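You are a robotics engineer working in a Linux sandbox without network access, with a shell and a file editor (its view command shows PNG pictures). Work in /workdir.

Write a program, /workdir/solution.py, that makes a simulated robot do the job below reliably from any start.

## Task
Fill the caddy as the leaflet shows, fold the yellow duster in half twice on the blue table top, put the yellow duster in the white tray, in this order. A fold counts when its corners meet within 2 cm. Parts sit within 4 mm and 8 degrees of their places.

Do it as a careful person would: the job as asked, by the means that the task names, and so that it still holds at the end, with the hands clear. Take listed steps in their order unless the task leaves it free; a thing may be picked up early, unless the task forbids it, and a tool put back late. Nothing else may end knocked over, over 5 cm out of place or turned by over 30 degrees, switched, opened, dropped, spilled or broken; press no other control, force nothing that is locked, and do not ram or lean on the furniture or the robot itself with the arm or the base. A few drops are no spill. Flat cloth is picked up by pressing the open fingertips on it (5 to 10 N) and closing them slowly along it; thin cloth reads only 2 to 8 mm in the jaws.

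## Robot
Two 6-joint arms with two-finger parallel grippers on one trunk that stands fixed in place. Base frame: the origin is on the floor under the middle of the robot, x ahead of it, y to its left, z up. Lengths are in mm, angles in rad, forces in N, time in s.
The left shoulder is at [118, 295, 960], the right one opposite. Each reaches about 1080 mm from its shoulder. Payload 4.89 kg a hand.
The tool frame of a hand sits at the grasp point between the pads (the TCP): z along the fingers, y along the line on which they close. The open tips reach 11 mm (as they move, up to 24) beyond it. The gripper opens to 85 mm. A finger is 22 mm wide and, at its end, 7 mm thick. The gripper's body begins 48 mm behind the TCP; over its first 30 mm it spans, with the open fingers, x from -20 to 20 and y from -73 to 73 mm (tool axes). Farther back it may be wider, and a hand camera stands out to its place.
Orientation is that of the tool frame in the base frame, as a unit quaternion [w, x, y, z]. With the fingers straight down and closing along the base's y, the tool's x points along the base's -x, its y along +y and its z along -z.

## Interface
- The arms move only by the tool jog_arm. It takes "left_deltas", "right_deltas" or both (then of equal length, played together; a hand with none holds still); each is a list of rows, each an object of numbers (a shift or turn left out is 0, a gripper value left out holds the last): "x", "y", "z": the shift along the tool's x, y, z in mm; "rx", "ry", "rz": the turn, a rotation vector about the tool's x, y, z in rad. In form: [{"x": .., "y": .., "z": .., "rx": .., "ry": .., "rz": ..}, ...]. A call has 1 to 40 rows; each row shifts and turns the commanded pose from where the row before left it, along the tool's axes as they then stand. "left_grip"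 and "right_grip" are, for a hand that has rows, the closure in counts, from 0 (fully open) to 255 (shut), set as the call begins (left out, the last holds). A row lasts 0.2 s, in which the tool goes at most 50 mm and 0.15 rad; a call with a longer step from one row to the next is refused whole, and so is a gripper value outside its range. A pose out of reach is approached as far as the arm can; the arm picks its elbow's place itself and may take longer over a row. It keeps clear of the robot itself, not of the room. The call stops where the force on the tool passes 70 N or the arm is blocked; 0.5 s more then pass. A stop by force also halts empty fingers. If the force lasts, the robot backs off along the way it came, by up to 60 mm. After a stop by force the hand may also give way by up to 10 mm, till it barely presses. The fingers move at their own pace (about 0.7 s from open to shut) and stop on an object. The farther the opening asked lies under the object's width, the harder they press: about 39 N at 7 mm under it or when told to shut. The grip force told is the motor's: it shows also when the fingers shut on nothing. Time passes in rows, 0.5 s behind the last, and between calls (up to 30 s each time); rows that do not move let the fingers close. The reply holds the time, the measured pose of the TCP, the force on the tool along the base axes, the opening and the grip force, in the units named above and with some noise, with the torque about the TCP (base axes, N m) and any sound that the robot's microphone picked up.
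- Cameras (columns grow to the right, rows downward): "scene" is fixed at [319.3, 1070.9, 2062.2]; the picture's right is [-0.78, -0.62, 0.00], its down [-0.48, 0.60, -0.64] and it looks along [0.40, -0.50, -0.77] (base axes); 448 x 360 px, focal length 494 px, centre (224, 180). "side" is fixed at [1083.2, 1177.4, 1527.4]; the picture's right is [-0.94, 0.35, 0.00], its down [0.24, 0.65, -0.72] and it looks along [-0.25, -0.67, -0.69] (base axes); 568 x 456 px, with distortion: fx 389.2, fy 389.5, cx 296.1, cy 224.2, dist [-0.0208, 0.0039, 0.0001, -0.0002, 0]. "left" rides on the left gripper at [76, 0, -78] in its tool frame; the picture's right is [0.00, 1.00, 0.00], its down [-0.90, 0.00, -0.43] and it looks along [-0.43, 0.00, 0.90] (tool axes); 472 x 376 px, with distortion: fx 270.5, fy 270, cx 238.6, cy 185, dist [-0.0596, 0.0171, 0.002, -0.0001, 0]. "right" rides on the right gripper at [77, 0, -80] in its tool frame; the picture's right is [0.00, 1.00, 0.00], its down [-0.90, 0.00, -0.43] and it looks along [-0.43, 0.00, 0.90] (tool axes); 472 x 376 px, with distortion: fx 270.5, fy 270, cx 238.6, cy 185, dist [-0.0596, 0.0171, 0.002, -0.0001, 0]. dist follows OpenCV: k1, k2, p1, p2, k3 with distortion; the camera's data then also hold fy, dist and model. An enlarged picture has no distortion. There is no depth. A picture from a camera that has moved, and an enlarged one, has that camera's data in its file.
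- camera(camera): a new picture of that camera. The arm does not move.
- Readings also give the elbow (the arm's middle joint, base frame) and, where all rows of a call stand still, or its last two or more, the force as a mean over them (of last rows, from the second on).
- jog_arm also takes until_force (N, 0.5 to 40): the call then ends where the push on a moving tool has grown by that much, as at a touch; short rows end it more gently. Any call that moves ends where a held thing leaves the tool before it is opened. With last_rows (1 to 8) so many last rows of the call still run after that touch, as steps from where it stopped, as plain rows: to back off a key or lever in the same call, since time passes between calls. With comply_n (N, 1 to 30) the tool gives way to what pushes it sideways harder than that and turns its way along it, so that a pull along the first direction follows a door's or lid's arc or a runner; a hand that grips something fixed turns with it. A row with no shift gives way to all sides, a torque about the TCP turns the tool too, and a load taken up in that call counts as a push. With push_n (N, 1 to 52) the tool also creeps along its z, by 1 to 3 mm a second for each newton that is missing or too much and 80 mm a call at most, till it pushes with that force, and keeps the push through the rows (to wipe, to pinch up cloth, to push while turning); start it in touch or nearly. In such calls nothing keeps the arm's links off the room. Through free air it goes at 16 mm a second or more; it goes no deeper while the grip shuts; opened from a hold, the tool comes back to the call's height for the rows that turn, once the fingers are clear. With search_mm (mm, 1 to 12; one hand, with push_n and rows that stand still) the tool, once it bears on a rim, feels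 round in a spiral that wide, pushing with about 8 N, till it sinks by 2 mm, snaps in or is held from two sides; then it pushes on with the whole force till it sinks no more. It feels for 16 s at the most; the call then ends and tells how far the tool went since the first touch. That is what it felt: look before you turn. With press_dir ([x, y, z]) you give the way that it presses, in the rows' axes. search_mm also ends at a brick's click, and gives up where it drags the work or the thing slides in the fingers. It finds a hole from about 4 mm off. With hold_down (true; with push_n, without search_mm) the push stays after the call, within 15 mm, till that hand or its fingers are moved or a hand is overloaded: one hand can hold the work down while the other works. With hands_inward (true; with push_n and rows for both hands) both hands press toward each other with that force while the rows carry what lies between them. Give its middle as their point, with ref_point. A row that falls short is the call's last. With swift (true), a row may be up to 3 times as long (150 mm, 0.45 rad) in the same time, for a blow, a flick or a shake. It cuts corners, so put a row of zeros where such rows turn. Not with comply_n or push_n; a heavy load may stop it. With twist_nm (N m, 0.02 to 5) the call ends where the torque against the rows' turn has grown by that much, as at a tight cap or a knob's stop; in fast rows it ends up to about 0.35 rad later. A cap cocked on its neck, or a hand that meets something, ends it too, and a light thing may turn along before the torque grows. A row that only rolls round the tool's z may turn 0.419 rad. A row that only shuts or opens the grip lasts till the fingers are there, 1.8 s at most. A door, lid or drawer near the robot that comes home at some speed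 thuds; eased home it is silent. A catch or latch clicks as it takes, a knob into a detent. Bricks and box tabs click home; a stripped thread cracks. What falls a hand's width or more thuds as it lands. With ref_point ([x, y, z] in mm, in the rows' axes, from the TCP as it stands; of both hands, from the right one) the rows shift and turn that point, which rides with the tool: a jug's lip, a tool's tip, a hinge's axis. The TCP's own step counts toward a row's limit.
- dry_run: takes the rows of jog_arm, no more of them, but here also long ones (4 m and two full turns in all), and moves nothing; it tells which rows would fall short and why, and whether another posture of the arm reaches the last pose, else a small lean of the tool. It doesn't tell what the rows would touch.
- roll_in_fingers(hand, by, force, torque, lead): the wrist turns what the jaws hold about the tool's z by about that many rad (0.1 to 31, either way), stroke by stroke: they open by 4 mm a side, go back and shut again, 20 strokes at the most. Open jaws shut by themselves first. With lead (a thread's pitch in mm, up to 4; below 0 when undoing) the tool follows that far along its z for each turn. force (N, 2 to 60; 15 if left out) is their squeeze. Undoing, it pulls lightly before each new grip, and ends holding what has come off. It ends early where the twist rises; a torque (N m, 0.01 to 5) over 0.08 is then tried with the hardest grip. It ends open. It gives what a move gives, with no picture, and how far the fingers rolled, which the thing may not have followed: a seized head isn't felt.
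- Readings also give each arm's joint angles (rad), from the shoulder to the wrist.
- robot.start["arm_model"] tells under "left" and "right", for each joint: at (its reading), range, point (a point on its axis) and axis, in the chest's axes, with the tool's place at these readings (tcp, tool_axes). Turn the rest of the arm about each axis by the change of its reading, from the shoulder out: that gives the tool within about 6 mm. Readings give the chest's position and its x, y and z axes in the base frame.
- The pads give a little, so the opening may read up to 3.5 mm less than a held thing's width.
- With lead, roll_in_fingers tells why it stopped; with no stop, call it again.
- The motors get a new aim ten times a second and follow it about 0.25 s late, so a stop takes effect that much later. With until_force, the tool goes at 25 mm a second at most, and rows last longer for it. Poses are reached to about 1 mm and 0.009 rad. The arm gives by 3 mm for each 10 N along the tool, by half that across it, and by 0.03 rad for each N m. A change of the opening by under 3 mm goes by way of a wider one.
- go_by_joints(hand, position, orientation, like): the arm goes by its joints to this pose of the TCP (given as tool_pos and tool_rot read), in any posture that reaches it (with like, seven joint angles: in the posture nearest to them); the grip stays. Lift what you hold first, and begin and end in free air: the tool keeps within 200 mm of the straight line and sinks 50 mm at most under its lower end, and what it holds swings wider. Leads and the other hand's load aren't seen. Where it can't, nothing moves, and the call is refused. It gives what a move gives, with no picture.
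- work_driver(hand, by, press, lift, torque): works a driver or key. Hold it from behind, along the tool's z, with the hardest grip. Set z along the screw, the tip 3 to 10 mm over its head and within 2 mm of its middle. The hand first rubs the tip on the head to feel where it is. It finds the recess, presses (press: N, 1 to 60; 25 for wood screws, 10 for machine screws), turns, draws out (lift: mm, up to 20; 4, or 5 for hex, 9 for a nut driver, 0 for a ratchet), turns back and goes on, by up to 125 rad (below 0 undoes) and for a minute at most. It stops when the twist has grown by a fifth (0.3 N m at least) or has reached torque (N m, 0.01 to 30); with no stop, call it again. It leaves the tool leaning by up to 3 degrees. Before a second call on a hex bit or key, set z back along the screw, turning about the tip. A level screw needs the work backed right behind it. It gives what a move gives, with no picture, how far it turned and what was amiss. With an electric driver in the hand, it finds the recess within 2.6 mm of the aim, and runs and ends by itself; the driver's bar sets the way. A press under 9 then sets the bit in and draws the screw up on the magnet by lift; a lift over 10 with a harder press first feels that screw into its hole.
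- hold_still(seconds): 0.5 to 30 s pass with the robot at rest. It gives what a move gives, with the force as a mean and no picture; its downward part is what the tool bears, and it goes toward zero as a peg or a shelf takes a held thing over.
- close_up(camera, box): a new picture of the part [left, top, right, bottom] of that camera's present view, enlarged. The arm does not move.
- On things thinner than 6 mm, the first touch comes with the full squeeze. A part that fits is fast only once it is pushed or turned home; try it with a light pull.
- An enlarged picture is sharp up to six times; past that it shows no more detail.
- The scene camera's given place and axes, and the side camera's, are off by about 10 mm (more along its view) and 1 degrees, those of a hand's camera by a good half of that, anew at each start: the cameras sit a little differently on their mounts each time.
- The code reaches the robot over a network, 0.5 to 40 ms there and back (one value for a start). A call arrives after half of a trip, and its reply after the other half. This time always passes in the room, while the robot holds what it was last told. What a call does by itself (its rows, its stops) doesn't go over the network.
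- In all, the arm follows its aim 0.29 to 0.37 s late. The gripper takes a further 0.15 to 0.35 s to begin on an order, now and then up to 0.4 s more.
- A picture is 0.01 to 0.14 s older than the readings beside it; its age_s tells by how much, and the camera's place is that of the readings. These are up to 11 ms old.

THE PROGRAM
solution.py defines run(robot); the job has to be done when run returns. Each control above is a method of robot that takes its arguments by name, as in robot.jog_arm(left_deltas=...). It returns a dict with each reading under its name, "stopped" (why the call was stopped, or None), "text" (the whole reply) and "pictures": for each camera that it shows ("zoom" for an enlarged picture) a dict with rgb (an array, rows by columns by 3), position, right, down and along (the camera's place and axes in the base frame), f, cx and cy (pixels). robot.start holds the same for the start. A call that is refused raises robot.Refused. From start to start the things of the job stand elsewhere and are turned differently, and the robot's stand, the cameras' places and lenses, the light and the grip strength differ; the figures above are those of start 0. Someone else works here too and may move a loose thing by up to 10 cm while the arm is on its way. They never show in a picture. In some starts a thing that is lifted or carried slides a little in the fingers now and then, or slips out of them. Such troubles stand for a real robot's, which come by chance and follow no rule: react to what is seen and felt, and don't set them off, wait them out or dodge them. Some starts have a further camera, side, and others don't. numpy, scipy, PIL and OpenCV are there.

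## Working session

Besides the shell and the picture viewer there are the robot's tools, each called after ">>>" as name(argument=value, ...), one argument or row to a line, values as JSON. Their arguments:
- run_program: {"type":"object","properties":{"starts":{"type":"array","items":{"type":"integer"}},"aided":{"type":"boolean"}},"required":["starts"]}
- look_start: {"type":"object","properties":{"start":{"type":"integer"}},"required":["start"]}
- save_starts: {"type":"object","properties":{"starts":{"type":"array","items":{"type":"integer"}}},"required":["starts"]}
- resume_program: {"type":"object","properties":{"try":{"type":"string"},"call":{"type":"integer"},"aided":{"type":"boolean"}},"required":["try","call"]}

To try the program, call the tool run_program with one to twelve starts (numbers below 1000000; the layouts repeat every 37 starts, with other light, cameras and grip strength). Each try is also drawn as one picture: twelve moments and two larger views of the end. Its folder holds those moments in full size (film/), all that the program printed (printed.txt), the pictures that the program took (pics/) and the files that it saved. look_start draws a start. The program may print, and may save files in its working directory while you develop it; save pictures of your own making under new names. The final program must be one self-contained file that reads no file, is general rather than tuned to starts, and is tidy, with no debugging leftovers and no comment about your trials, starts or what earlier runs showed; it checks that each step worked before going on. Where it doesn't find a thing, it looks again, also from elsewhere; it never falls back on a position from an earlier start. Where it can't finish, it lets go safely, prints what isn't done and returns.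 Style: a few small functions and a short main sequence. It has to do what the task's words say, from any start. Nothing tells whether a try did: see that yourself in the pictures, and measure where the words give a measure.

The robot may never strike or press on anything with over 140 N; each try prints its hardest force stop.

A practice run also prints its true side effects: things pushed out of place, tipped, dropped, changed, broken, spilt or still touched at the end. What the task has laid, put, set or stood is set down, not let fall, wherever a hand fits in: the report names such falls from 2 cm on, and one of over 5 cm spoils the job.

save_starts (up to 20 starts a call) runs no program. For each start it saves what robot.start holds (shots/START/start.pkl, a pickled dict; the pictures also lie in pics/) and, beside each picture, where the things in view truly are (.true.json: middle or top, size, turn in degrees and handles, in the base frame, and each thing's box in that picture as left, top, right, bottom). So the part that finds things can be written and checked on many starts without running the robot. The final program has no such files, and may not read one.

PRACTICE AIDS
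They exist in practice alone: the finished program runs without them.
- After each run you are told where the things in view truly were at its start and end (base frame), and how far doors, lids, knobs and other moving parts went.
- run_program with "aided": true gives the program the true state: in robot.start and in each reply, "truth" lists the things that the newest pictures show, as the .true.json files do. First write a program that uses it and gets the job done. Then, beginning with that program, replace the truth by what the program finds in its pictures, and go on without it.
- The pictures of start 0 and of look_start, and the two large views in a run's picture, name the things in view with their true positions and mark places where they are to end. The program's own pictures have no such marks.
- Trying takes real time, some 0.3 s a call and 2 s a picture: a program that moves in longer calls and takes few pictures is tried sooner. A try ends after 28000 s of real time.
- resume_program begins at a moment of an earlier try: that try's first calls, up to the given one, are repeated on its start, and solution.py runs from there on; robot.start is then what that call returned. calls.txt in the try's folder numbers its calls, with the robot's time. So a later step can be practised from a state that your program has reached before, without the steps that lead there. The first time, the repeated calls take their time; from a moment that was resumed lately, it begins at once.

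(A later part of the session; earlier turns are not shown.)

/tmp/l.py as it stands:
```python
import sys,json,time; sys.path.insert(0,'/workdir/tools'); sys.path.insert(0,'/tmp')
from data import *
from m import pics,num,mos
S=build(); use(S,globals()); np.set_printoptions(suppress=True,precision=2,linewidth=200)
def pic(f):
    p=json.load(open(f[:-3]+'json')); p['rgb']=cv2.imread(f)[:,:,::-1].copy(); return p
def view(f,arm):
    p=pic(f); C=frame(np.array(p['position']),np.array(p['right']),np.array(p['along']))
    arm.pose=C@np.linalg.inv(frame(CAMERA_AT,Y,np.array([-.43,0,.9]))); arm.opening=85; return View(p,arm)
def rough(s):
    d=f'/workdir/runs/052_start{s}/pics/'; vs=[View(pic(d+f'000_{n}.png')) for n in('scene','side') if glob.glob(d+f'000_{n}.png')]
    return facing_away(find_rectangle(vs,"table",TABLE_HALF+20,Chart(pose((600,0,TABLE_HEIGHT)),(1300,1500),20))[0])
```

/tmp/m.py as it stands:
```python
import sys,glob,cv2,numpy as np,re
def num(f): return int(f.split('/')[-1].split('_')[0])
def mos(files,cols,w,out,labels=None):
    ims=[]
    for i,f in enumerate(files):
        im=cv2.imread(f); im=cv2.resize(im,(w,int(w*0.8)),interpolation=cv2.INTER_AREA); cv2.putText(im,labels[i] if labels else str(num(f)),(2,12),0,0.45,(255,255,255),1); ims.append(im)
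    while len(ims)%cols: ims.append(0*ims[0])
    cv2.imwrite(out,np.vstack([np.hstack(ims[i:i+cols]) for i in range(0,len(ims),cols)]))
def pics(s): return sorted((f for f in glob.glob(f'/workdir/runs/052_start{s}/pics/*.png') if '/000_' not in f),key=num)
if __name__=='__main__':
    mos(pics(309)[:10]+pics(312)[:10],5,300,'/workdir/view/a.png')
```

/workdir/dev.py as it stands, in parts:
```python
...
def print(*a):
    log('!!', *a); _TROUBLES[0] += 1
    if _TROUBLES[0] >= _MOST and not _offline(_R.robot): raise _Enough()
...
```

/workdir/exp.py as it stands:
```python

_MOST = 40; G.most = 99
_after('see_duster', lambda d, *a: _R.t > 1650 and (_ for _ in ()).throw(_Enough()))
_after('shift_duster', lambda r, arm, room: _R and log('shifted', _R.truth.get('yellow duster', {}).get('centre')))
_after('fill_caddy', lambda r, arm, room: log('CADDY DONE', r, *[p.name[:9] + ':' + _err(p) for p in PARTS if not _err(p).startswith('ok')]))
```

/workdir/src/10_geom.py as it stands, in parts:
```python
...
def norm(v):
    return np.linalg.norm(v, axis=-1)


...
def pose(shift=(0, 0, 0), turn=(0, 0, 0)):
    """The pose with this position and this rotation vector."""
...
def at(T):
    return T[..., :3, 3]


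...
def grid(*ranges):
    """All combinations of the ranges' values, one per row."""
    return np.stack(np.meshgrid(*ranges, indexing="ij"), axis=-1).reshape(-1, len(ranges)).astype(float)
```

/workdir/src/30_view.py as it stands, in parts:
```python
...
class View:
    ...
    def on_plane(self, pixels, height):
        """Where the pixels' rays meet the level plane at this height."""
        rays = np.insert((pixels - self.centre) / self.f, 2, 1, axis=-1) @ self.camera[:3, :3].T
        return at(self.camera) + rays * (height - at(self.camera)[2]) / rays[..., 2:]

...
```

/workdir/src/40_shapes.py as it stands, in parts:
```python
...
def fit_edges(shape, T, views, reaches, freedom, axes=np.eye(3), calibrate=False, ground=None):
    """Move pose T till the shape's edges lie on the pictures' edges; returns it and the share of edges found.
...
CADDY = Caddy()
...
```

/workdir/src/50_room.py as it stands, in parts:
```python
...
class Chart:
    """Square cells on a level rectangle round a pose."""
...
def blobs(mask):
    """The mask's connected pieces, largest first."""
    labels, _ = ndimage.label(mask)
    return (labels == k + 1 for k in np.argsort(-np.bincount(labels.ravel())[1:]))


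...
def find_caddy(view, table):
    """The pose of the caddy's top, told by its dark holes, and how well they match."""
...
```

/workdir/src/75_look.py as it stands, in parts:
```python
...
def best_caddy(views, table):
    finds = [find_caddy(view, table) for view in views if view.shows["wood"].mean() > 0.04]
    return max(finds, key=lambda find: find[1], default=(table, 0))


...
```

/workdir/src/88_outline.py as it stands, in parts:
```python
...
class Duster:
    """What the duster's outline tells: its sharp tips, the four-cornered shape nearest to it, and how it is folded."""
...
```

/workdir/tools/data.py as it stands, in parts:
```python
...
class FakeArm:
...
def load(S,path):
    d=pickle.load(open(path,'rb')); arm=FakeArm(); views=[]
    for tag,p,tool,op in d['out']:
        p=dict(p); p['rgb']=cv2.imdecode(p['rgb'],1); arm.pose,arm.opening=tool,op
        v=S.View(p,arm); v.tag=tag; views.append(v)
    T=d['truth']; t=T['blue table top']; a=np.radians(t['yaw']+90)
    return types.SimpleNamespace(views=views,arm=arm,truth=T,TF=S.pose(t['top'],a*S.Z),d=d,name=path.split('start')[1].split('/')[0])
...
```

View /workdir/view/s303.png

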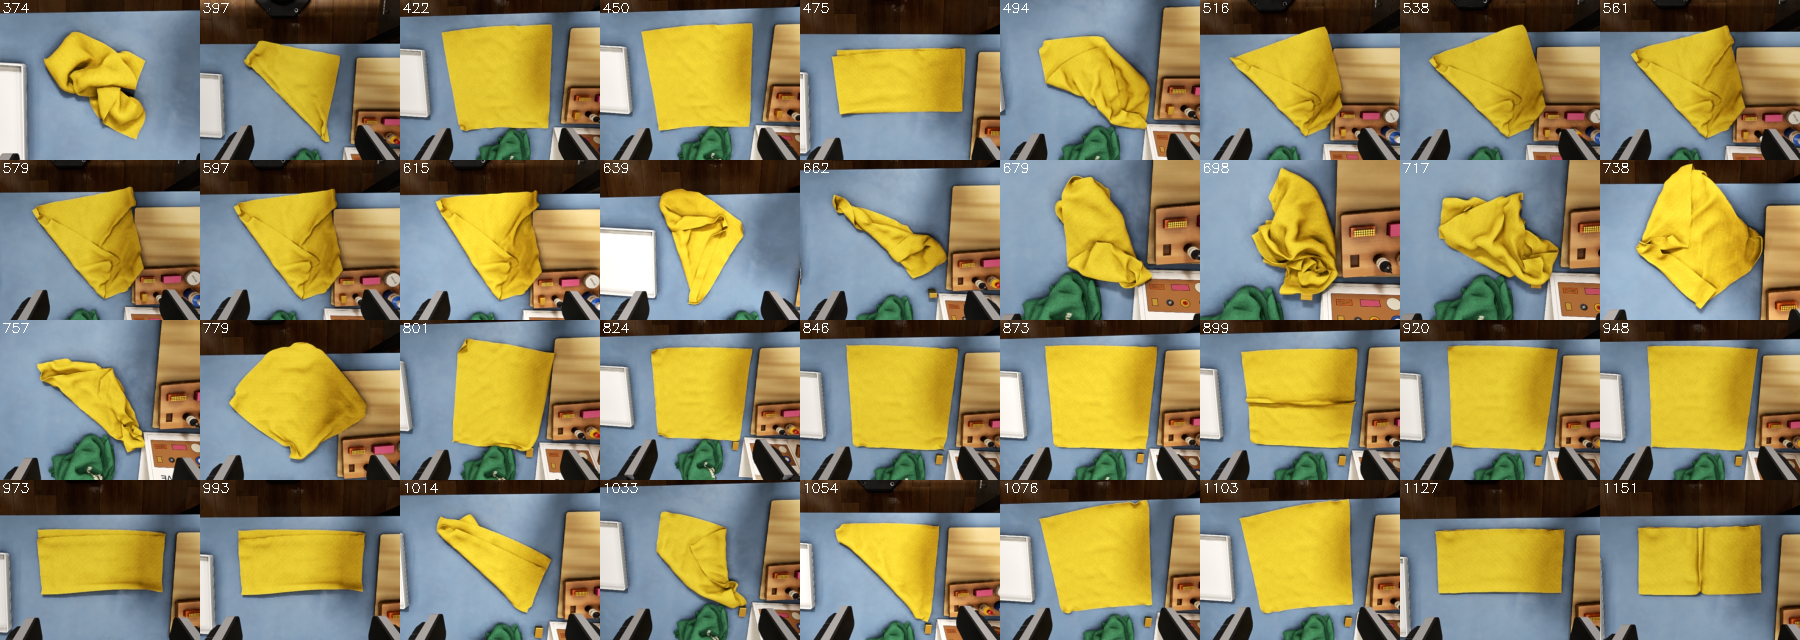

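View /workdir/view/s305.png

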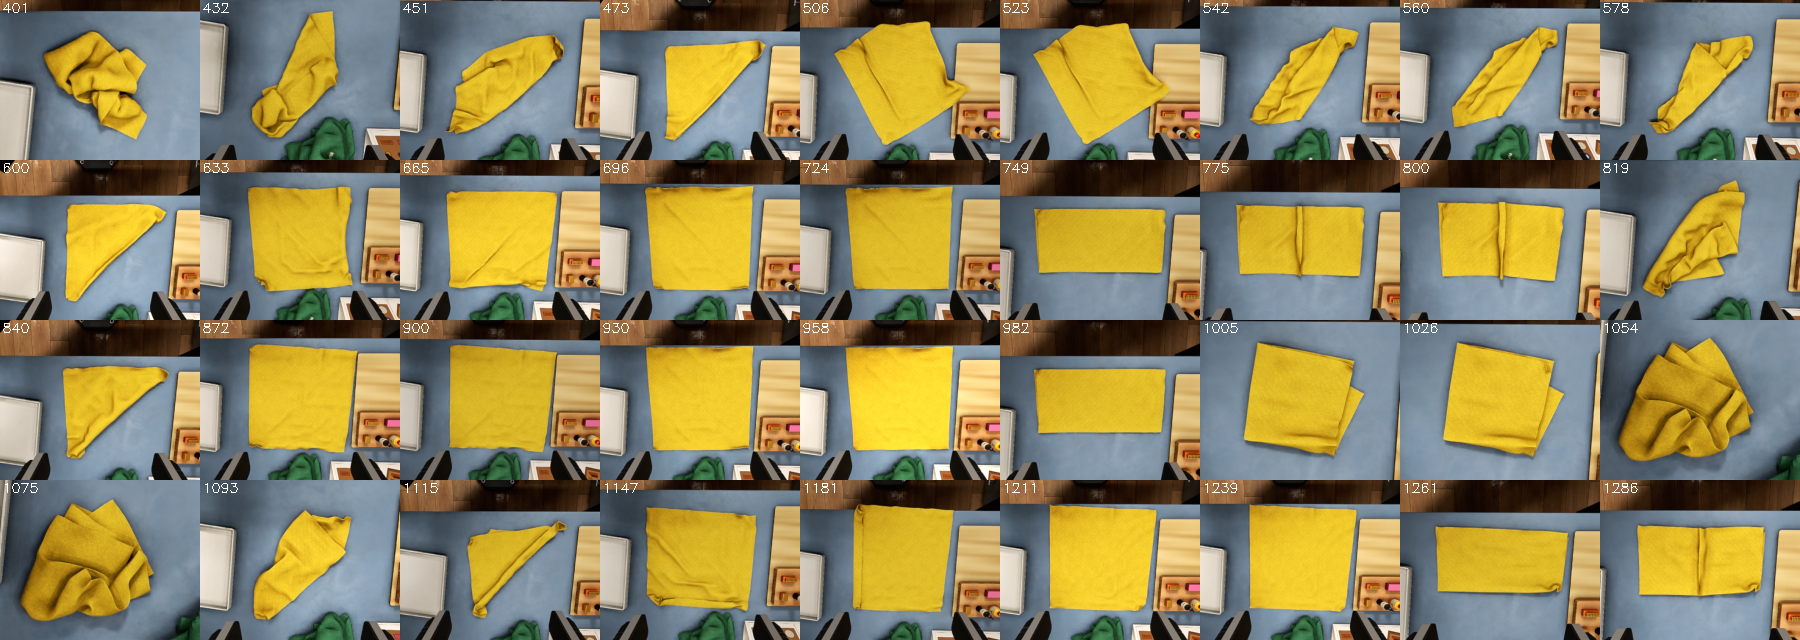

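View /workdir/view/s308.png

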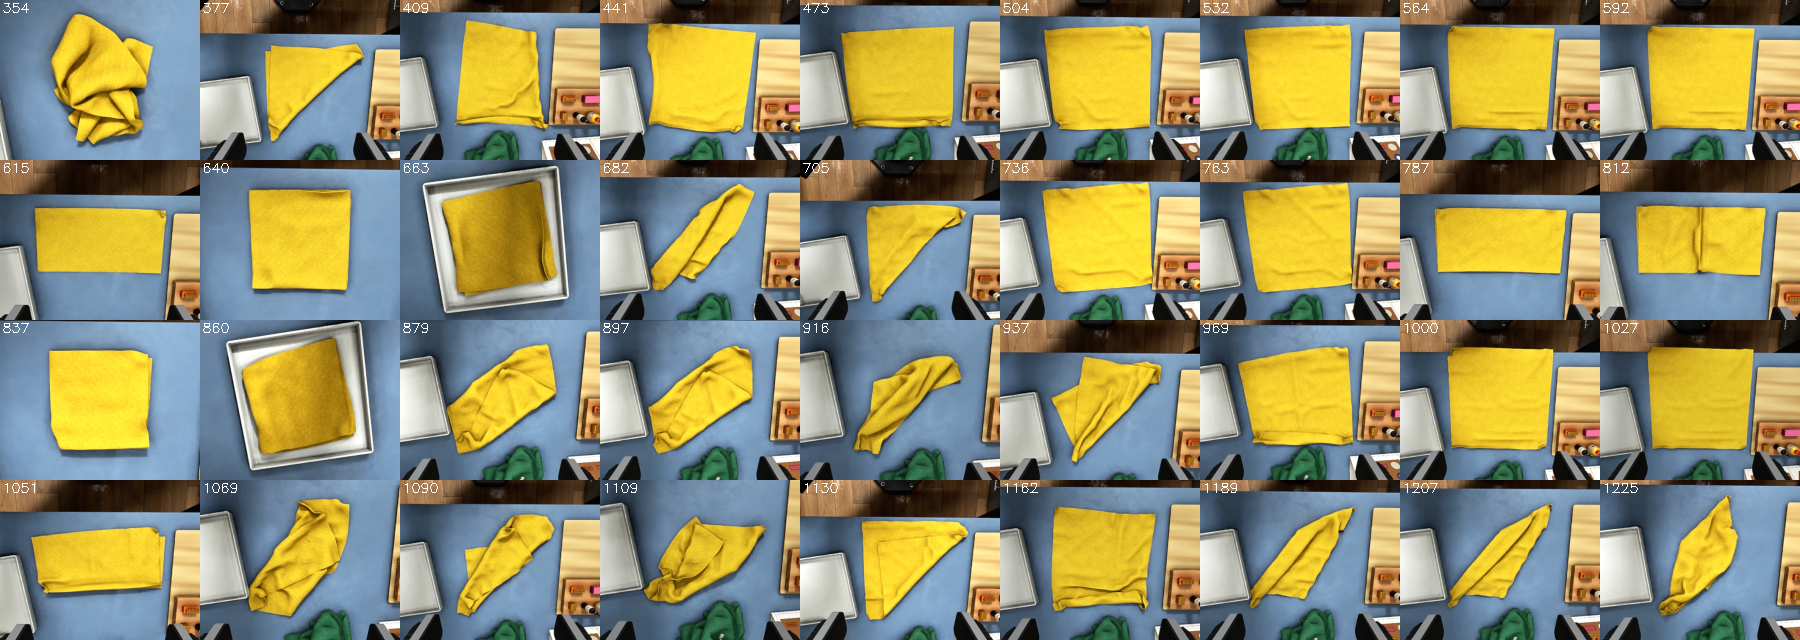

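View /workdir/view/s306.png

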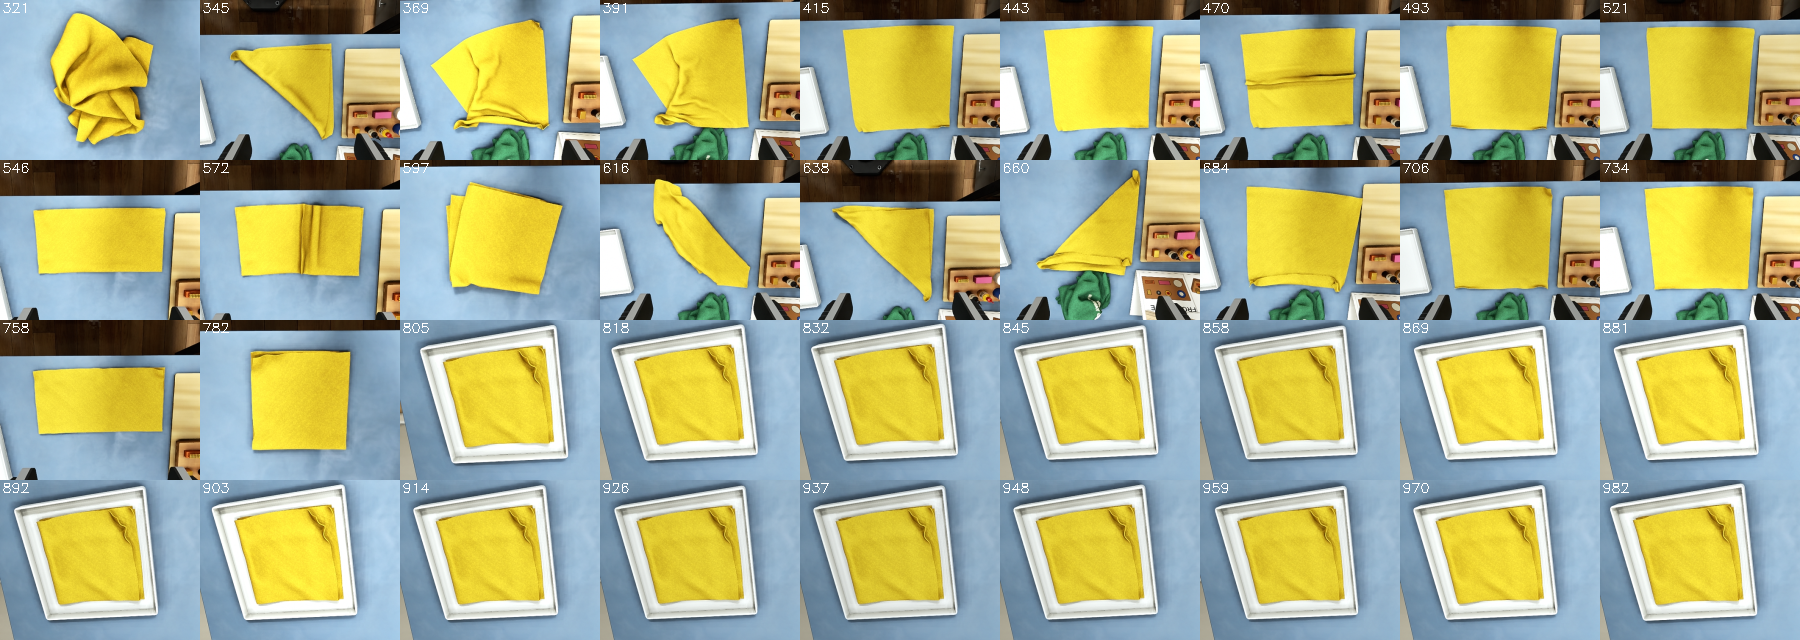

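View /workdir/view/s310.png

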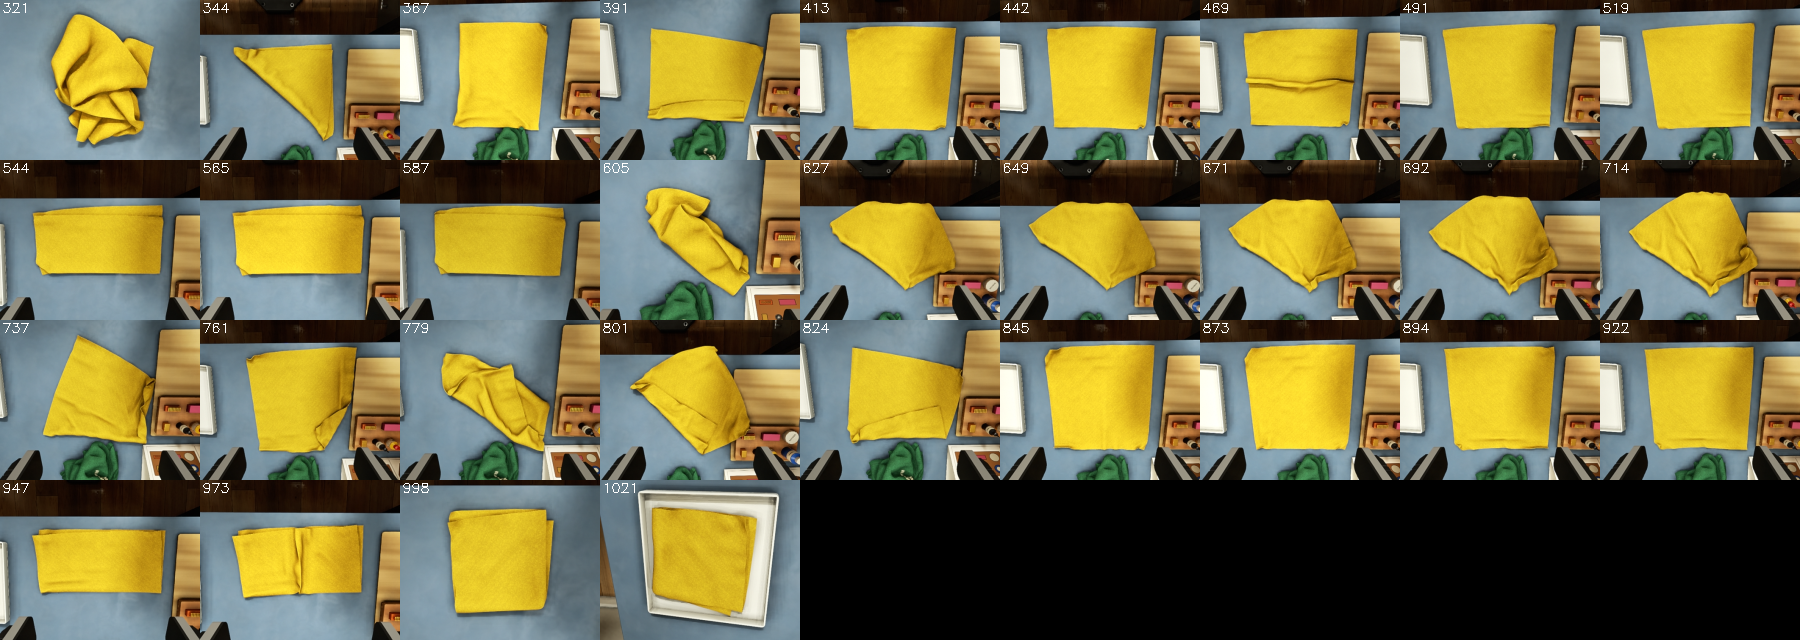

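```bash
cd /tmp; cat > /tmp/c.py <<'E'
from l import *
import pickle
out={}
for s in map(int,sys.argv[1:]):
    arm=FakeArm(); V=[view(f,arm) for f in pics(s)[:10]]; table=rough(s)
    c0,m=best_caddy(V[:4],table); near=V[4:8]; views=V[:4]+V[8:]
    res=[]
    for by in grid([0,-9,9],[0,-9,9],[0]):
        arm.mount_error=pose(by); 
        start=find_caddy(near[1],table)[0]
        c,e=fit_edges(CADDY,start,near+views,(12,12,9,9,6,6,4,3,2,1.5,1.5),(30,30,30,0,0,.1),calibrate=True)
        res.append((fit_edges(CADDY,c,near,(1.5,),np.zeros(6))[1],c,arm.mount_error))
    e,c,me=max(res,key=lambda r:r[0]); print(s,np.array([r[0] for r in res]),at(c),at(me),np.degrees(Rotation.from_matrix(me[:3,:3]).as_rotvec()),flush=True)
    pickle.dump((me,arm.balance),open(f'/tmp/me{s}.pkl','wb'))
E
python3 c.py 309 304 307 311 306 303 > o1 2>&1 & python3 c.py 312 313 314 310 308 305 > o2 2>&1; wait; cat o1 o2; sed -n 752,800p /workdir/runs/052_start306/calls.txt | awk '{printf "%s %s %s; ",$1,$2,$4}'; echo; sed -n 850,880p /workdir/runs/052_start306/calls.txt | awk '{printf "%s %s %s; ",$1,$2,$4}'
cat > /tmp/f.py <<'E'
from l import *
import pickle
F=[];L=[]
def duster_of(f,arm,h):
    v=view(f,arm); mid=v.on_plane(v.size/2,740+h); chart=Chart(pose(mid),(260,260),1)
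    share,seen=chart.share([v],duster_pixels); patch=next(blobs(share>.5))
    cells=max(cv2.findContours(np.uint8(patch),cv2.RETR_EXTERNAL,cv2.CHAIN_APPROX_NONE)[0],key=len)[:,0]
    return Duster(ndimage.gaussian_filter1d(chart.points[cells[:,1],cells[:,0]],1,axis=0,mode='wrap'))
for s,sp in((304,16),(307,16),(311,16),(313,23),(314,26),(310,28)):
    arm=FakeArm(); arm.mount_error,arm.balance=pickle.load(open(f'/tmp/me{s}.pkl','rb'))
    G=[f for i,f in enumerate(pics(s)) if i>12 and 'zoom' in f and json.load(open(f[:-3]+'json'))['position'][2]>1120]
    for f,h in zip(G[-3:],(5,8,8)):
        d=duster_of(f,arm,h); print(s,sp,num(f),d.size.round(),d.sides.round(),d.cuts.round(),round(d.ragged),'%.3f'%d.share)
    F+=G[-2:]; L+=[f'{s} F2',f'{s} {sp}']
mos(F,4,440,'/workdir/view/a.png',L)
E
python3 f.py; cd /workdir; grep -h SPREAD runs/051_start*/log.txt runs/050_start*/log.txt | sed 's/\[[-0-9]*,.*\]//' | cut -c12-120
```

```text
309 [0.39 0.33 0.27 0.39 0.39 0.4  0.78 0.77 0.26] [848.9  419.52 770.63] [10.34  0.31 -9.66] [-0.09  0.38  0.54]
304 [0.86 0.3  0.86 0.86 0.87 0.86 0.35 0.32 0.37] [ 932.24 -266.81  771.23] [-3.85 -0.72 -2.33] [-0.45 -0.25 -0.03]
307 [0.82 0.27 0.83 0.82 0.3  0.83 0.81 0.29 0.84] [ 896.68 -302.19  771.08] [-3.52  6.62 -2.18] [0.44 0.52 0.22]
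311 [0.77 0.78 0.26 0.33 0.25 0.3  0.78 0.79 0.31] [847.29 519.98 771.05] [-0.52 -0.34 -5.69] [0.44 0.27 0.35]
306 [0.79 0.78 0.29 0.3  0.79 0.33 0.34 0.78 0.32] [846.95 520.71 770.92] [-2.6  -7.27 -2.  ] [0.42 0.28 0.39]
303 [0.82 0.28 0.29 0.84 0.85 0.83 0.37 0.36 0.32] [847.16 420.81 770.27] [-5.39  0.64  0.23] [ 0.01 -0.37  0.26]
312 [0.35 0.32 0.79 0.45 0.33 0.43 0.79 0.28 0.79] [ 896.31 -301.93  771.31] [ 5.08  3.15 10.3 ] [-0.58  0.75 -0.53]
313 [0.76 0.78 0.18 0.23 0.78 0.24 0.24 0.76 0.24] [ 896.1  -302.8   771.28] [ -2.13  -1.79 -13.01] [0.48 0.6  0.2 ]
314 [0.83 0.31 0.81 0.83 0.32 0.83 0.82 0.35 0.82] [ 861.36 -337.69  770.24] [ 1.1  -2.34 20.02] [-0.25  0.02 -0.43]
310 [0.85 0.85 0.85 0.84 0.28 0.3  0.84 0.32 0.33] [846.84 419.56 771.01] [-0.99  2.33  2.58] [0.7  0.15 0.01]
308 [0.73 0.74 0.75 0.73 0.28 0.28 0.73 0.31 0.34] [ 861.6  -338.36  770.99] [-0.17 -2.01  6.45] [-0.2   0.54 -0.13]
305 [0.78 0.78 0.18 0.79 0.79 0.26 0.78 0.29 0.2 ] [ 861.1  -337.97  771.07] [-1.61 -3.9  -7.  ] [-0.39  0.19 -0.08]
752 1358.9 jog_arm; 753 1360.6 jog_arm; 754 1364.6 jog_arm; 755 1365.6 hold_still; 756 1365.6 camera; 757 1368.2 jog_arm; 758 1369.2 hold_still; 759 1369.2 close_up; 760 1371.2 jog_arm; 761 1372.2 hold_still; 762 1372.2 camera; 763 1374.0 jog_arm; 764 1375.9 jog_arm; 765 1377.3 jog_arm; 766 1379.0 jog_arm; 767 1383.7 jog_arm; 768 1384.7 hold_still; 769 1384.7 camera; 770 1387.3 jog_arm; 771 1388.3 hold_still; 772 1388.3 close_up; 773 1390.5 jog_arm; 774 1391.5 hold_still; 775 1391.5 camera; 776 1393.5 jog_arm; 777 1395.3 jog_arm; 778 1396.8 jog_arm; 779 1398.4 jog_arm; 780 1403.2 jog_arm; 781 1404.2 hold_still; 782 1404.2 camera; 783 1406.7 jog_arm; 784 1407.8 hold_still; 785 1407.8 close_up; 786 1410.3 jog_arm; 787 1411.3 hold_still; 788 1411.3 camera; 789 1413.0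 jog_arm; 790 1414.7 jog_arm; 791 1416.1 jog_arm; 792 1417.9 jog_arm; 793 1422.4 jog_arm; 794 1423.4 hold_still; 795 1423.4 camera; 796 1426.0 jog_arm; 797 1427.0 hold_still; 798 1427.0 close_up; 799 1429.6 jog_arm; 800 1431.2 jog_arm; 
850 1514.9 camera; 851 1517.5 jog_arm; 852 1518.5 hold_still; 853 1518.5 close_up; 854 1521.1 jog_arm; 855 1522.7 jog_arm; 856 1524.8 jog_arm; 857 1526.2 jog_arm; 858 1527.9 jog_arm; 859 1532.7 jog_arm; 860 1533.7 hold_still; 861 1533.7 camera; 862 1536.4 jog_arm; 863 1537.4 hold_still; 864 1537.4 close_up; 865 1540.0 jog_arm; 866 1541.5 jog_arm; 867 1543.5 jog_arm; 868 1545.0 jog_arm; 869 1546.7 jog_arm; 870 1550.8 jog_arm; 871 1551.8 hold_still; 872 1551.8 camera; 873 1554.4 jog_arm; 874 1555.4 hold_still; 875 1555.4 close_up; 876 1558.0 jog_arm; 877 1559.4 jog_arm; 878 1561.5 jog_arm; 879 1562.9 jog_arm; 880 1564.6 jog_arm; 304 16 719 [166. 337.] [335. 162. 335. 163.] [1. 1. 3. 3.] 3 0.507
304 16 742 [167. 169.] [163. 169. 167. 167.] [1. 2. 6. 2.] 6 0.257
304 16 767 [168. 172.] [171. 167. 162. 165.] [6. 3. 3. 2.] 6 0.256
307 16 698 [168. 305.] [303. 165. 297. 162.] [4. 1. 2. 1.] 4 0.456
307 16 721 [168. 169.] [165. 164. 167. 166.] [1. 1. 0. 7.] 7 0.254
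307 16 746 [172. 172.] [172. 174. 164. 163.] [2. 7. 3. 2.] 7 0.262
311 16 812 [167. 336.] [162. 333. 165. 331.] [1. 0. 1. 4.] 4 0.505
311 16 836 [168. 169.] [165. 167. 165. 168.] [2. 0. 1. 2.] 2 0.257
311 16 860 [172. 173.] [160. 166. 170. 172.] [3. 0. 3. 8.] 8 0.259
313 23 1123 [167. 308.] [304. 160. 306. 166.] [3. 0. 6. 3.] 6 0.460
313 23 1147 [172. 175.] [157. 169. 176. 168.] [ 1.  1. 11.  3.] 11 0.259
313 23 1171 [170. 175.] [163. 170. 169. 167.] [10.  8.  3.  5.] 11 0.257
314 26 552 [168. 170.] [164. 168. 166. 168.] [1. 2. 3. 1.] 3 0.257
314 26 579 [166. 172.] [161. 169. 167. 162.] [1. 3. 4. 3.] 5 0.253
314 26 604 [168. 173.] [171. 168. 160. 164.] [4. 7. 1. 3.] 7 0.254
310 28 973 [168. 318.] [165. 301. 162. 316.] [14.  1.  0.  2.] 14 0.468
310 28 998 [176. 178.] [176. 162. 172. 177.] [ 5.  3.  7. 15.] 15 0.270
310 28 1021 [175. 179.] [173. 180. 174. 158.] [ 1. 14.  5.  4.] 14 0.268
SEE 0.26 [169. 169.] [166 164 168 167] cuts [3 1 2 2] rag 3  F2  SPREAD 10 
SEE 0.25 [169. 174.] [167 161 164 170] cuts [6 2 0 5] rag 6  F2  SPREAD 10 
SEE 0.26 [171. 173.] [157 173 172 164] cuts [4 2 6 7] rag 7  F2  SPREAD 14 
SEE 0.25 [168. 169.] [161 161 169 168] cuts [1 6 0 5] rag 6  F2  SPREAD 12 
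SEE 0.26 [173. 175.] [163 169 174 166] cuts [2 1 4 7] rag 7  F2  SPREAD 12 
SEE 0.26 [169. 170.] [164 168 169 168] cuts [1 0 4 5] rag 5  F2  SPREAD 16 
SEE 0.26 [169. 169.] [168 165 165 169] cuts [3 2 2 3] rag 2  F2  SPREAD 11 
SEE 0.26 [169. 175.] [163 168 169 173] cuts [8 1 3 3] rag 7  F2  SPREAD 13 
SEE 0.25 [168. 169.] [162 167 167 167] cuts [2 1 4 1] rag 3  F2  SPREAD 18 
SEE 0.25 [166. 175.] [163 168 167 166] cuts [2 2 6 3] rag 5  F2  SPREAD 18 
SEE 0.26 [169. 174.] [172 169 165 165] cuts [5 5 4 0] rag 5  F2  SPREAD 18 
SEE 0.26 [170. 173.] [172 163 167 167] cuts [6 3 1 2] rag 6  F2  SPREAD 25 
SEE 0.26 [170. 175.] [166 167 170 175] cuts [5 9 3 9] rag 8  F2  SPREAD 17 
SEE 0.25 [168. 168.] [166 162 166 166] cuts [2 2 1 3] rag 3  F2  SPREAD 17 
SEE 0.26 [173. 174.] [172 167 166 164] cuts [1 5 7 1] rag 6  F2  SPREAD 23 
SEE 0.25 [168. 168.] [164 165 166 167] cuts [1 3 1 3] rag 3  F2  SPREAD 13 
SEE 0.26 [169. 173.] [166 169 172 165] cuts [2 2 4 5] rag 4  F2  SPREAD 18 
SEE 0.26 [171. 173.] [171 163 167 174] cuts [5 4 0 8] rag 7  F2  SPREAD 20 
  pinched 
  at rim 
  over 
  laid 
SEE 0.26 [171. 172.] [164 169 170 172] cuts [7 1 5 4] rag 6  F2  SPREAD 18 
SEE 0.26 [169. 171.] [168 166 171 168] cuts [3 1 5 4] rag 5  F2  SPREAD 13 
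  pinched 
  at rim 
  over 
  laid 
SEE 0.26 [169. 172.] [169 169 173 163] cuts [1 1 8 7] rag 7  F2  SPREAD 14 
SEE 0.28 [178. 198.] [167 183 212 165] cuts [ 1  0 52  4] rag 52   SPREAD 71 
SEE 0.29 [181. 201.] [169 184 214 168] cuts [ 0  0 52  4] rag 52   SPREAD 71 
SEE 0.26 [167. 172.] [168 164 171 164] cuts [1 3 4 1] rag 3  F2  SPREAD 14 
  pinched 
  at rim 
  over 
  laid 
SEE 0.26 [172. 173.] [164 168 171 165] cuts [5 9 2 3] rag 9  F2  SPREAD 15 
SEE 0.26 [169. 181.] [165 165 183 167] cuts [8 0 9 5] rag 8   SPREAD 31 
  pinched 
  at rim 
  over 
  laid 
SEE 0.26 [169. 180.] [166 183 162 164] cuts [3 5 8 8] rag 8   SPREAD 25 
SEE 0.25 [166. 172.] [163 166 165 168] cuts [ 1  3 11  4] rag 11  F2  SPREAD 25 
  pinched 
  at rim 
  over 
  laid 
SEE 0.27 [172. 179.] [178 172 170 164] cuts [ 1 12  9  0] rag 11   SPREAD 21 
```

View /workdir/view/a.png

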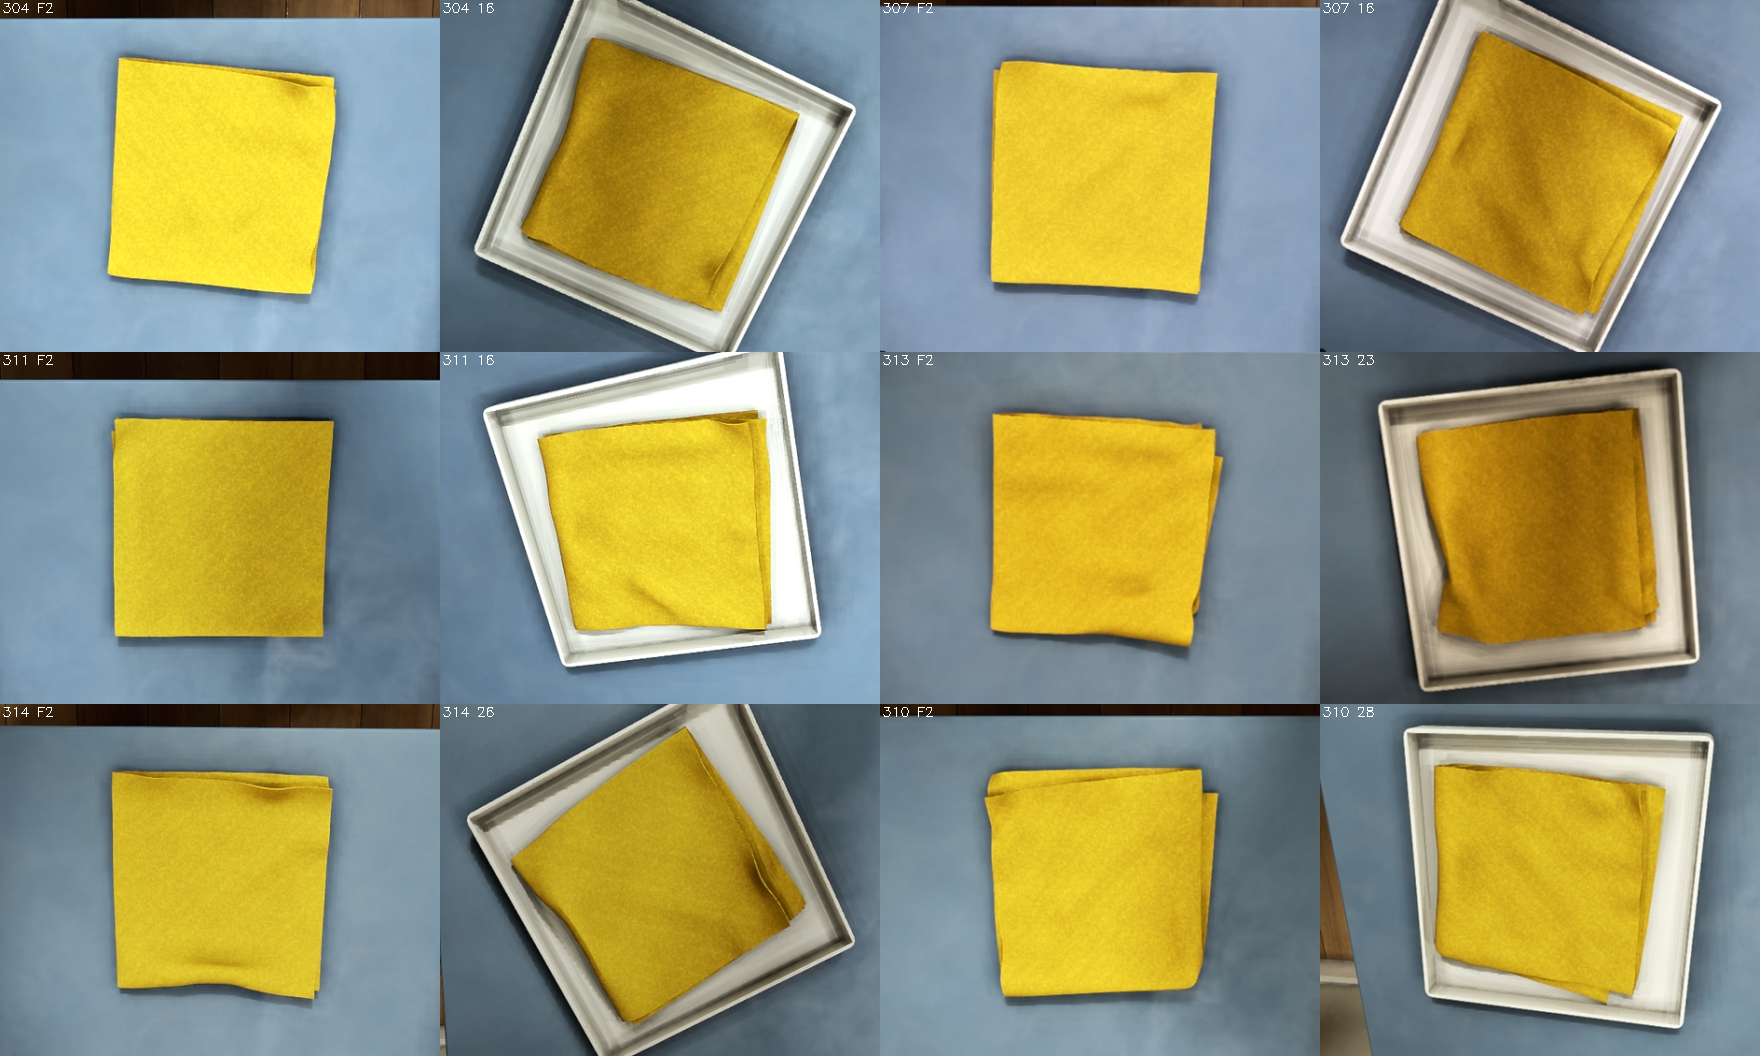

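```bash
cd /workdir; cat > /tmp/b.py <<'E'
import sys,pickle,re,glob; import numpy as np
np.set_printoptions(suppress=True,precision=0,linewidth=200)
def recs(d):
    R=[]; f=open(d+'/rec.pkl','rb')
    while True:
        try: R.append(pickle.load(f))
        except EOFError: return R
for d in sorted(glob.glob('runs/050_start*')):
    L=[l for l in open(d+'/log.txt') if 'SPREAD' in l]
    if not any('pinched' in l for l in L): continue
    R=recs(d); print(d); o=None
    for l in L:
        k=int(l.split('#')[1].split()[0]); t=None
        for n,kw,r in R[:k+1]:
            for q in r.get('truth') or []:
                if 'duster' in q['name']: t=q
        C=np.array(t['own_corners'],float); c=np.array(t['centre'],float)
        m=C.mean(0); u=(m-c)*[1,1,0]; u/=np.linalg.norm(u); v=np.cross([0,0,1],u); a,b=(u+v)/2**.5,(u-v)/2**.5
        o=np.argsort(C[:,2]) if 'SEE' in l and o is None else o
        print('  ',l.split('#')[1][:14],'a',np.array([(p-m)@a for p in C[o]]),'b',np.array([(p-m)@b for p in C[o]]),'z',C[o,2]-740)
E
python3 /tmp/b.py; sed -n 735,752p runs/052_start306/calls.txt | awk '{printf "%s %s %s; ",$1,$2,$4}'; cat old/v050/exp.py 2>/dev/null | head -40; sed -n 1,200p lab0.py | head -70
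```

```text
runs/050_start15
   239 SEE 0.26 [ a [-1. -9.  3.  6.] b [  0.   3.   7. -10.] z [ 8. 14. 14. 19.]
   252   pinched  a [-0. -9.  3.  6.] b [  1.   3.   7. -11.] z [ 7. 14. 14. 17.]
   254   at rim [ a [-1. -9.  3.  6.] b [  1.   3.   7. -11.] z [ 7. 14. 15. 16.]
   256   over [-1 a [-1. -6.  2.  5.] b [  1.   4.   6. -10.] z [ 9. 15. 18. 16.]
   258   laid [-1 a [-1. -5.  3.  3.] b [  1.   4.   6. -10.] z [ 9. 15. 18. 17.]
   268 SEE 0.26 [ a [-1. -5.  3.  4.] b [  0.   5.   5. -11.] z [ 9. 15. 18. 16.]
runs/050_start20
   275 SEE 0.26 [ a [-2. -1.  2.  1.] b [-4.  3. -3.  5.] z [ 1.  1.  2. 10.]
   288   pinched  a [-2. -1.  2.  2.] b [-2.  4. -1. -0.] z [ 1.  1.  2. 10.]
   290   at rim [ a [-2. -3.  2.  3.] b [-2.  5. -1. -2.] z [ 1.  1.  2. 10.]
   292   over [-9 a [-3. -2.  0.  6.] b [ 1.  4.  1. -6.] z [ 5.  6.  6. 15.]
   294   laid [-9 a [-4. -2.  0.  5.] b [ 1.  4.  2. -6.] z [ 5.  6.  6. 15.]
   304 SEE 0.26 [ a [-3. -1.  0.  4.] b [ 1.  3.  2. -6.] z [ 5.  6.  6. 15.]
runs/050_start34
   242 SEE 0.26 [ a [-7.  5.  7. -5.] b [-0. -1.  2. -1.] z [1. 3. 6. 9.]
   255   pinched  a [-6.  5.  8. -7.] b [ 0. -1.  2. -1.] z [1. 3. 6. 9.]
   257   at rim [ a [-5.  5.  8. -7.] b [ 2. -1.  0. -1.] z [ 1.  3.  6. 10.]
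   259   over [-1 a [-2.  3.  7. -7.] b [ 2. -1.  1. -3.] z [ 5. 14. 16. 16.]
   261   laid [-1 a [-2.  3.  6. -7.] b [ 2. -0.  1. -3.] z [ 5. 14. 17. 17.]
   271 SEE 0.26 [ a [-2.  2.  7. -8.] b [ 2. -1.  1. -2.] z [ 5. 13. 16. 16.]
runs/050_start4
   252 SEE 0.26 [ a [-9. -1.  1.  8.] b [ 12.   9.  -7. -13.] z [ 2.  2.  8. 12.]
   265   pinched  a [-5.  1.  3.  1.] b [ 12.   9.  -7. -13.] z [ 1.  2. 10. 13.]
   267   at rim [ a [-5.  2.  2.  0.] b [ 12.   7.  -7. -13.] z [ 2.  3.  7. 11.]
   269   over [-2 a [-2.  2.  1. -1.] b [ 11.   7.  -7. -11.] z [ 6.  6. 14. 17.]
   271   laid [-7 a [-1.  3.  1. -3.] b [ 11.   7.  -6. -12.] z [ 6.  6. 15. 17.]
   281 SEE 0.26 [ a [-1.  2.  2. -3.] b [ 11.   7.  -7. -11.] z [ 6.  6. 14. 17.]
runs/050_start7
   217 SEE 0.25 [ a [  6. -12.  -3.  10.] b [-6.  7.  5. -6.] z [1. 3. 6. 9.]
   230   pinched  a [ 7. -9. -8. 10.] b [-5.  6.  4. -5.] z [1. 3. 6. 9.]
   232   at rim [ a [ 6. -9. -7. 10.] b [-6.  8.  5. -7.] z [1. 2. 4. 9.]
   234   over [-1 a [ 5. -7. -7.  8.] b [-6.  5.  7. -6.] z [ 5.  6. 10. 13.]
   236   laid [-1 a [ 6. -6. -9.  9.] b [-6.  5.  7. -5.] z [ 5.  6. 11. 14.]
   246 SEE 0.27 [ a [ 6. -6. -9.  9.] b [-6.  4.  7. -5.] z [ 5.  6. 10. 13.]
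735 1331.6 jog_arm; 736 1339.2 jog_arm; 737 1340.5 jog_arm; 738 1342.1 jog_arm; 739 1343.6 jog_arm; 740 1344.9 jog_arm; 741 1347.8 jog_arm; 742 1348.8 hold_still; 743 1348.8 camera; 744 1350.4 jog_arm; 745 1351.4 hold_still; 746 1351.4 close_up; 747 1353.0 jog_arm; 748 1354.0 hold_still; 749 1354.0 camera; 750 1355.8 jog_arm; 751 1357.4 jog_arm; 752 1358.9 jog_arm; 
# ======== cloth logging
import os, sys, json, glob
def ticket(name=''):
    for k in range(99):
        try: os.mkdir('/tmp/queue/%s%d' % (name, k)); return k
        except FileExistsError: pass
G = SimpleNamespace(room=None, arms=None, rounds=0, most=7)
def true_corners(): return np.array((_R.truth.get('yellow duster') or {}).get('own_corners') or np.zeros((4, 3)), float)
def tf(p, n=3): return str(local(G.room.table, np.asarray(p)[..., :3])[..., :n].round().astype(int).tolist()).replace(' ', '').replace('],[', ' ').replace('[[', '[').replace(']]', ']')
def state():
    C = true_corners()
    if not C.any(): return ''
    d = np.sort(norm(C[:, None] - C)[np.triu_indices(4, 1)])
    return tf(C) + (' SPREAD %d' % d[-1] if d[-1] < 90 else ' GAPS %d %d' % tuple(d[:2]) if d[1] < 70 else '')
def tip(arm): return carry(arm.pose, [finger_tip(arm.opening) * Z])[0]
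def peek(arms, width=70):
    for arm in arms:
        lens = arm.lens; p = local(arm.pose @ arm.camera_in_tool, tip(arm)); size = np.array(lens['rgb'].shape[1::-1])
        m = np.array([lens['cx'], lens['cy']]) + lens['f'] * p[:2] / p[2]; half = size * min(0.999, lens["f"] * width / p[2] / size[1]) / 2
        m = np.clip(m, half, size - half); _R.close_up(camera=arm.name, box=np.r_[m - half, m + half].tolist())
_lies = Duster.lies_folded
def _seen(d, arms, room, *a):
    G.room, G.arms = room, arms
    log('SEE %.2f' % d.share, d.size.round(), d.sides.round().astype(int), 'cuts', d.cuts.round().astype(int), 'rag %d' % d.ragged, 'TRI' * bool(d.legs()), *['F%d' % t for t in range(3) if _lies(d, t)], state(), norm(true_corners() - np.roll(true_corners(), 1, 0)).round().astype(int) if d.share > 0.58 else '')
    G.rounds += 1
    if G.rounds >= G.most: raise _Enough()
def _easy(r, sky, ch):
    p, w = r
    if G.room: log(' way', sys._getframe(2).f_code.co_name, ''.join(a.name[0] for a in p), tf(w[0], 2), tf(w[-1], 2), 'lean', [[int(np.degrees(np.arccos(min(1, -q[k][2, 2])))) for k in (0, -1)] for q in p.values()])
if 'OFFLINE' not in os.environ:
    _after('see_duster', _seen); _after('easiest', _easy)
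    _after('pinch', lambda r, paths, *a, **k: (log(' w', *['%.1f/%d' % (a.opening, a.readings[a.name + '_gripper_force']) for a in paths])))
    _after('can_move', lambda r, p: r or log(' dry run says no'))
    _after('draw_out', lambda r, paths, k: log(' span %d' % norm(np.subtract(*map(tip, paths)))))
    _after('find_tray', lambda r, arm, room, sky: log(' tray', tf(at(room.tray)), 'corners in it', local(room.tray, true_corners())[:, :2].round().astype(int).tolist()))
def true_parts():
    for part in PARTS:
        t = _R.truth.get(part.name); h = part.shape.height
        part.pose = t and pose(t['centre'], np.radians(t['yaw'] + 90) * Z) @ pose(turn=(t['tilt'] > 45) * np.pi / 2 * X) @ pose(-h / 2 * Z)
def clear_parts(arm, room):
    spots = [room.table @ pose((-260 + 55 * (k % 5), 440 + 60 * (k // 5), 0) if arm.side > 0 else (170 + 60 * (k // 5), -250 - 60 * (k % 5), 0)) for k in range(7)]
    for part in sorted([p for p in PARTS if p.pose is not None], key=lambda p: -middle_of(p)[2]):
        if local(room.table, middle_of(part))[1] > 205: continue
        c = middle_of(part); low = part.pose[2, 2] < 0.7
        hold = frame(c * [1, 1, 0] + (760 + 4 if low else c[2] + part.shape.height / 2 - 2) * Z, axis(part.pose, 2) if low else axis(part.pose, 0), -Z)
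        if abs(arm.roll(hold)) > 1.6: hold = hold @ pose(turn=np.pi * Z)
        sky = Skyline(room, PARTS); travel(arm, sky, shifted(hold, 70 * Z), opening=68, speed=240); arm.go(hold); arm.grip(0); part.pose = None
        goal = shifted(hold, (at(spots.pop(0)) - c) * [1, 1, 0])
        try:
            arm.go(arm.within_reach(shifted(hold, 170 * Z)), shifted(goal, 170 * Z), shifted(goal, 12 * Z), speed=240)
            arm.go(shifted(goal, -12 * Z), speed=25, until_force=3)
        except Trouble: pass
        arm.go(shifted(arm.pose, 3 * Z)); arm.grip(arm.opening + 12); arm.go(shifted(arm.pose, 150 * Z), speed=240)
def cloth_room(robot):
    readings = dict(robot.start); arms = [Arm(robot, name, readings) for name in ("left", "right")]
    table = find_table(robot, arms); arms = sorted(arms, key=lambda arm: norm(arm.shoulder - at(table)))
    park(arms[1]); room = explore(arms[0], table); true_parts(); clear_parts(arms[0], room)
    G.room, G.arms = room, arms
    pickle.dump((arms[0].name, arms[0].mount_error, arms[0].balance, {k: v for k, v in room.__dict__.items() if k not in ('chart', 'fine')}, robot.start['arm_model'], robot.start['pictures'], {k: v for k, v in robot.start.items() if k not in ('pictures', 'truth', 'text')}), open('state.pkl', 'wb'))
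    return arms, room
def resumed_room(robot, d):
    name, me, bal, rd, _, pics, st = pickle.load(open('/workdir/runs/%s/state.pkl' % d, 'rb'))
    now = robot.start; robot.start = dict(st, pictures=pics); readings = dict(robot.start)
    arms = sorted([Arm(robot, n, readings) for n in ('left', 'right')], key=lambda a: a.name != name)
    readings.update({k: v for k, v in now.items() if k != 'pictures'})
    arms[0].mount_error, arms[0].balance = me, bal; room = Room(rd['table']); room.__dict__.update(rd)
    room.duster = room.duster * False; room.bay = find_bay(room); G.room, G.arms = room, arms
    return arms, room
```

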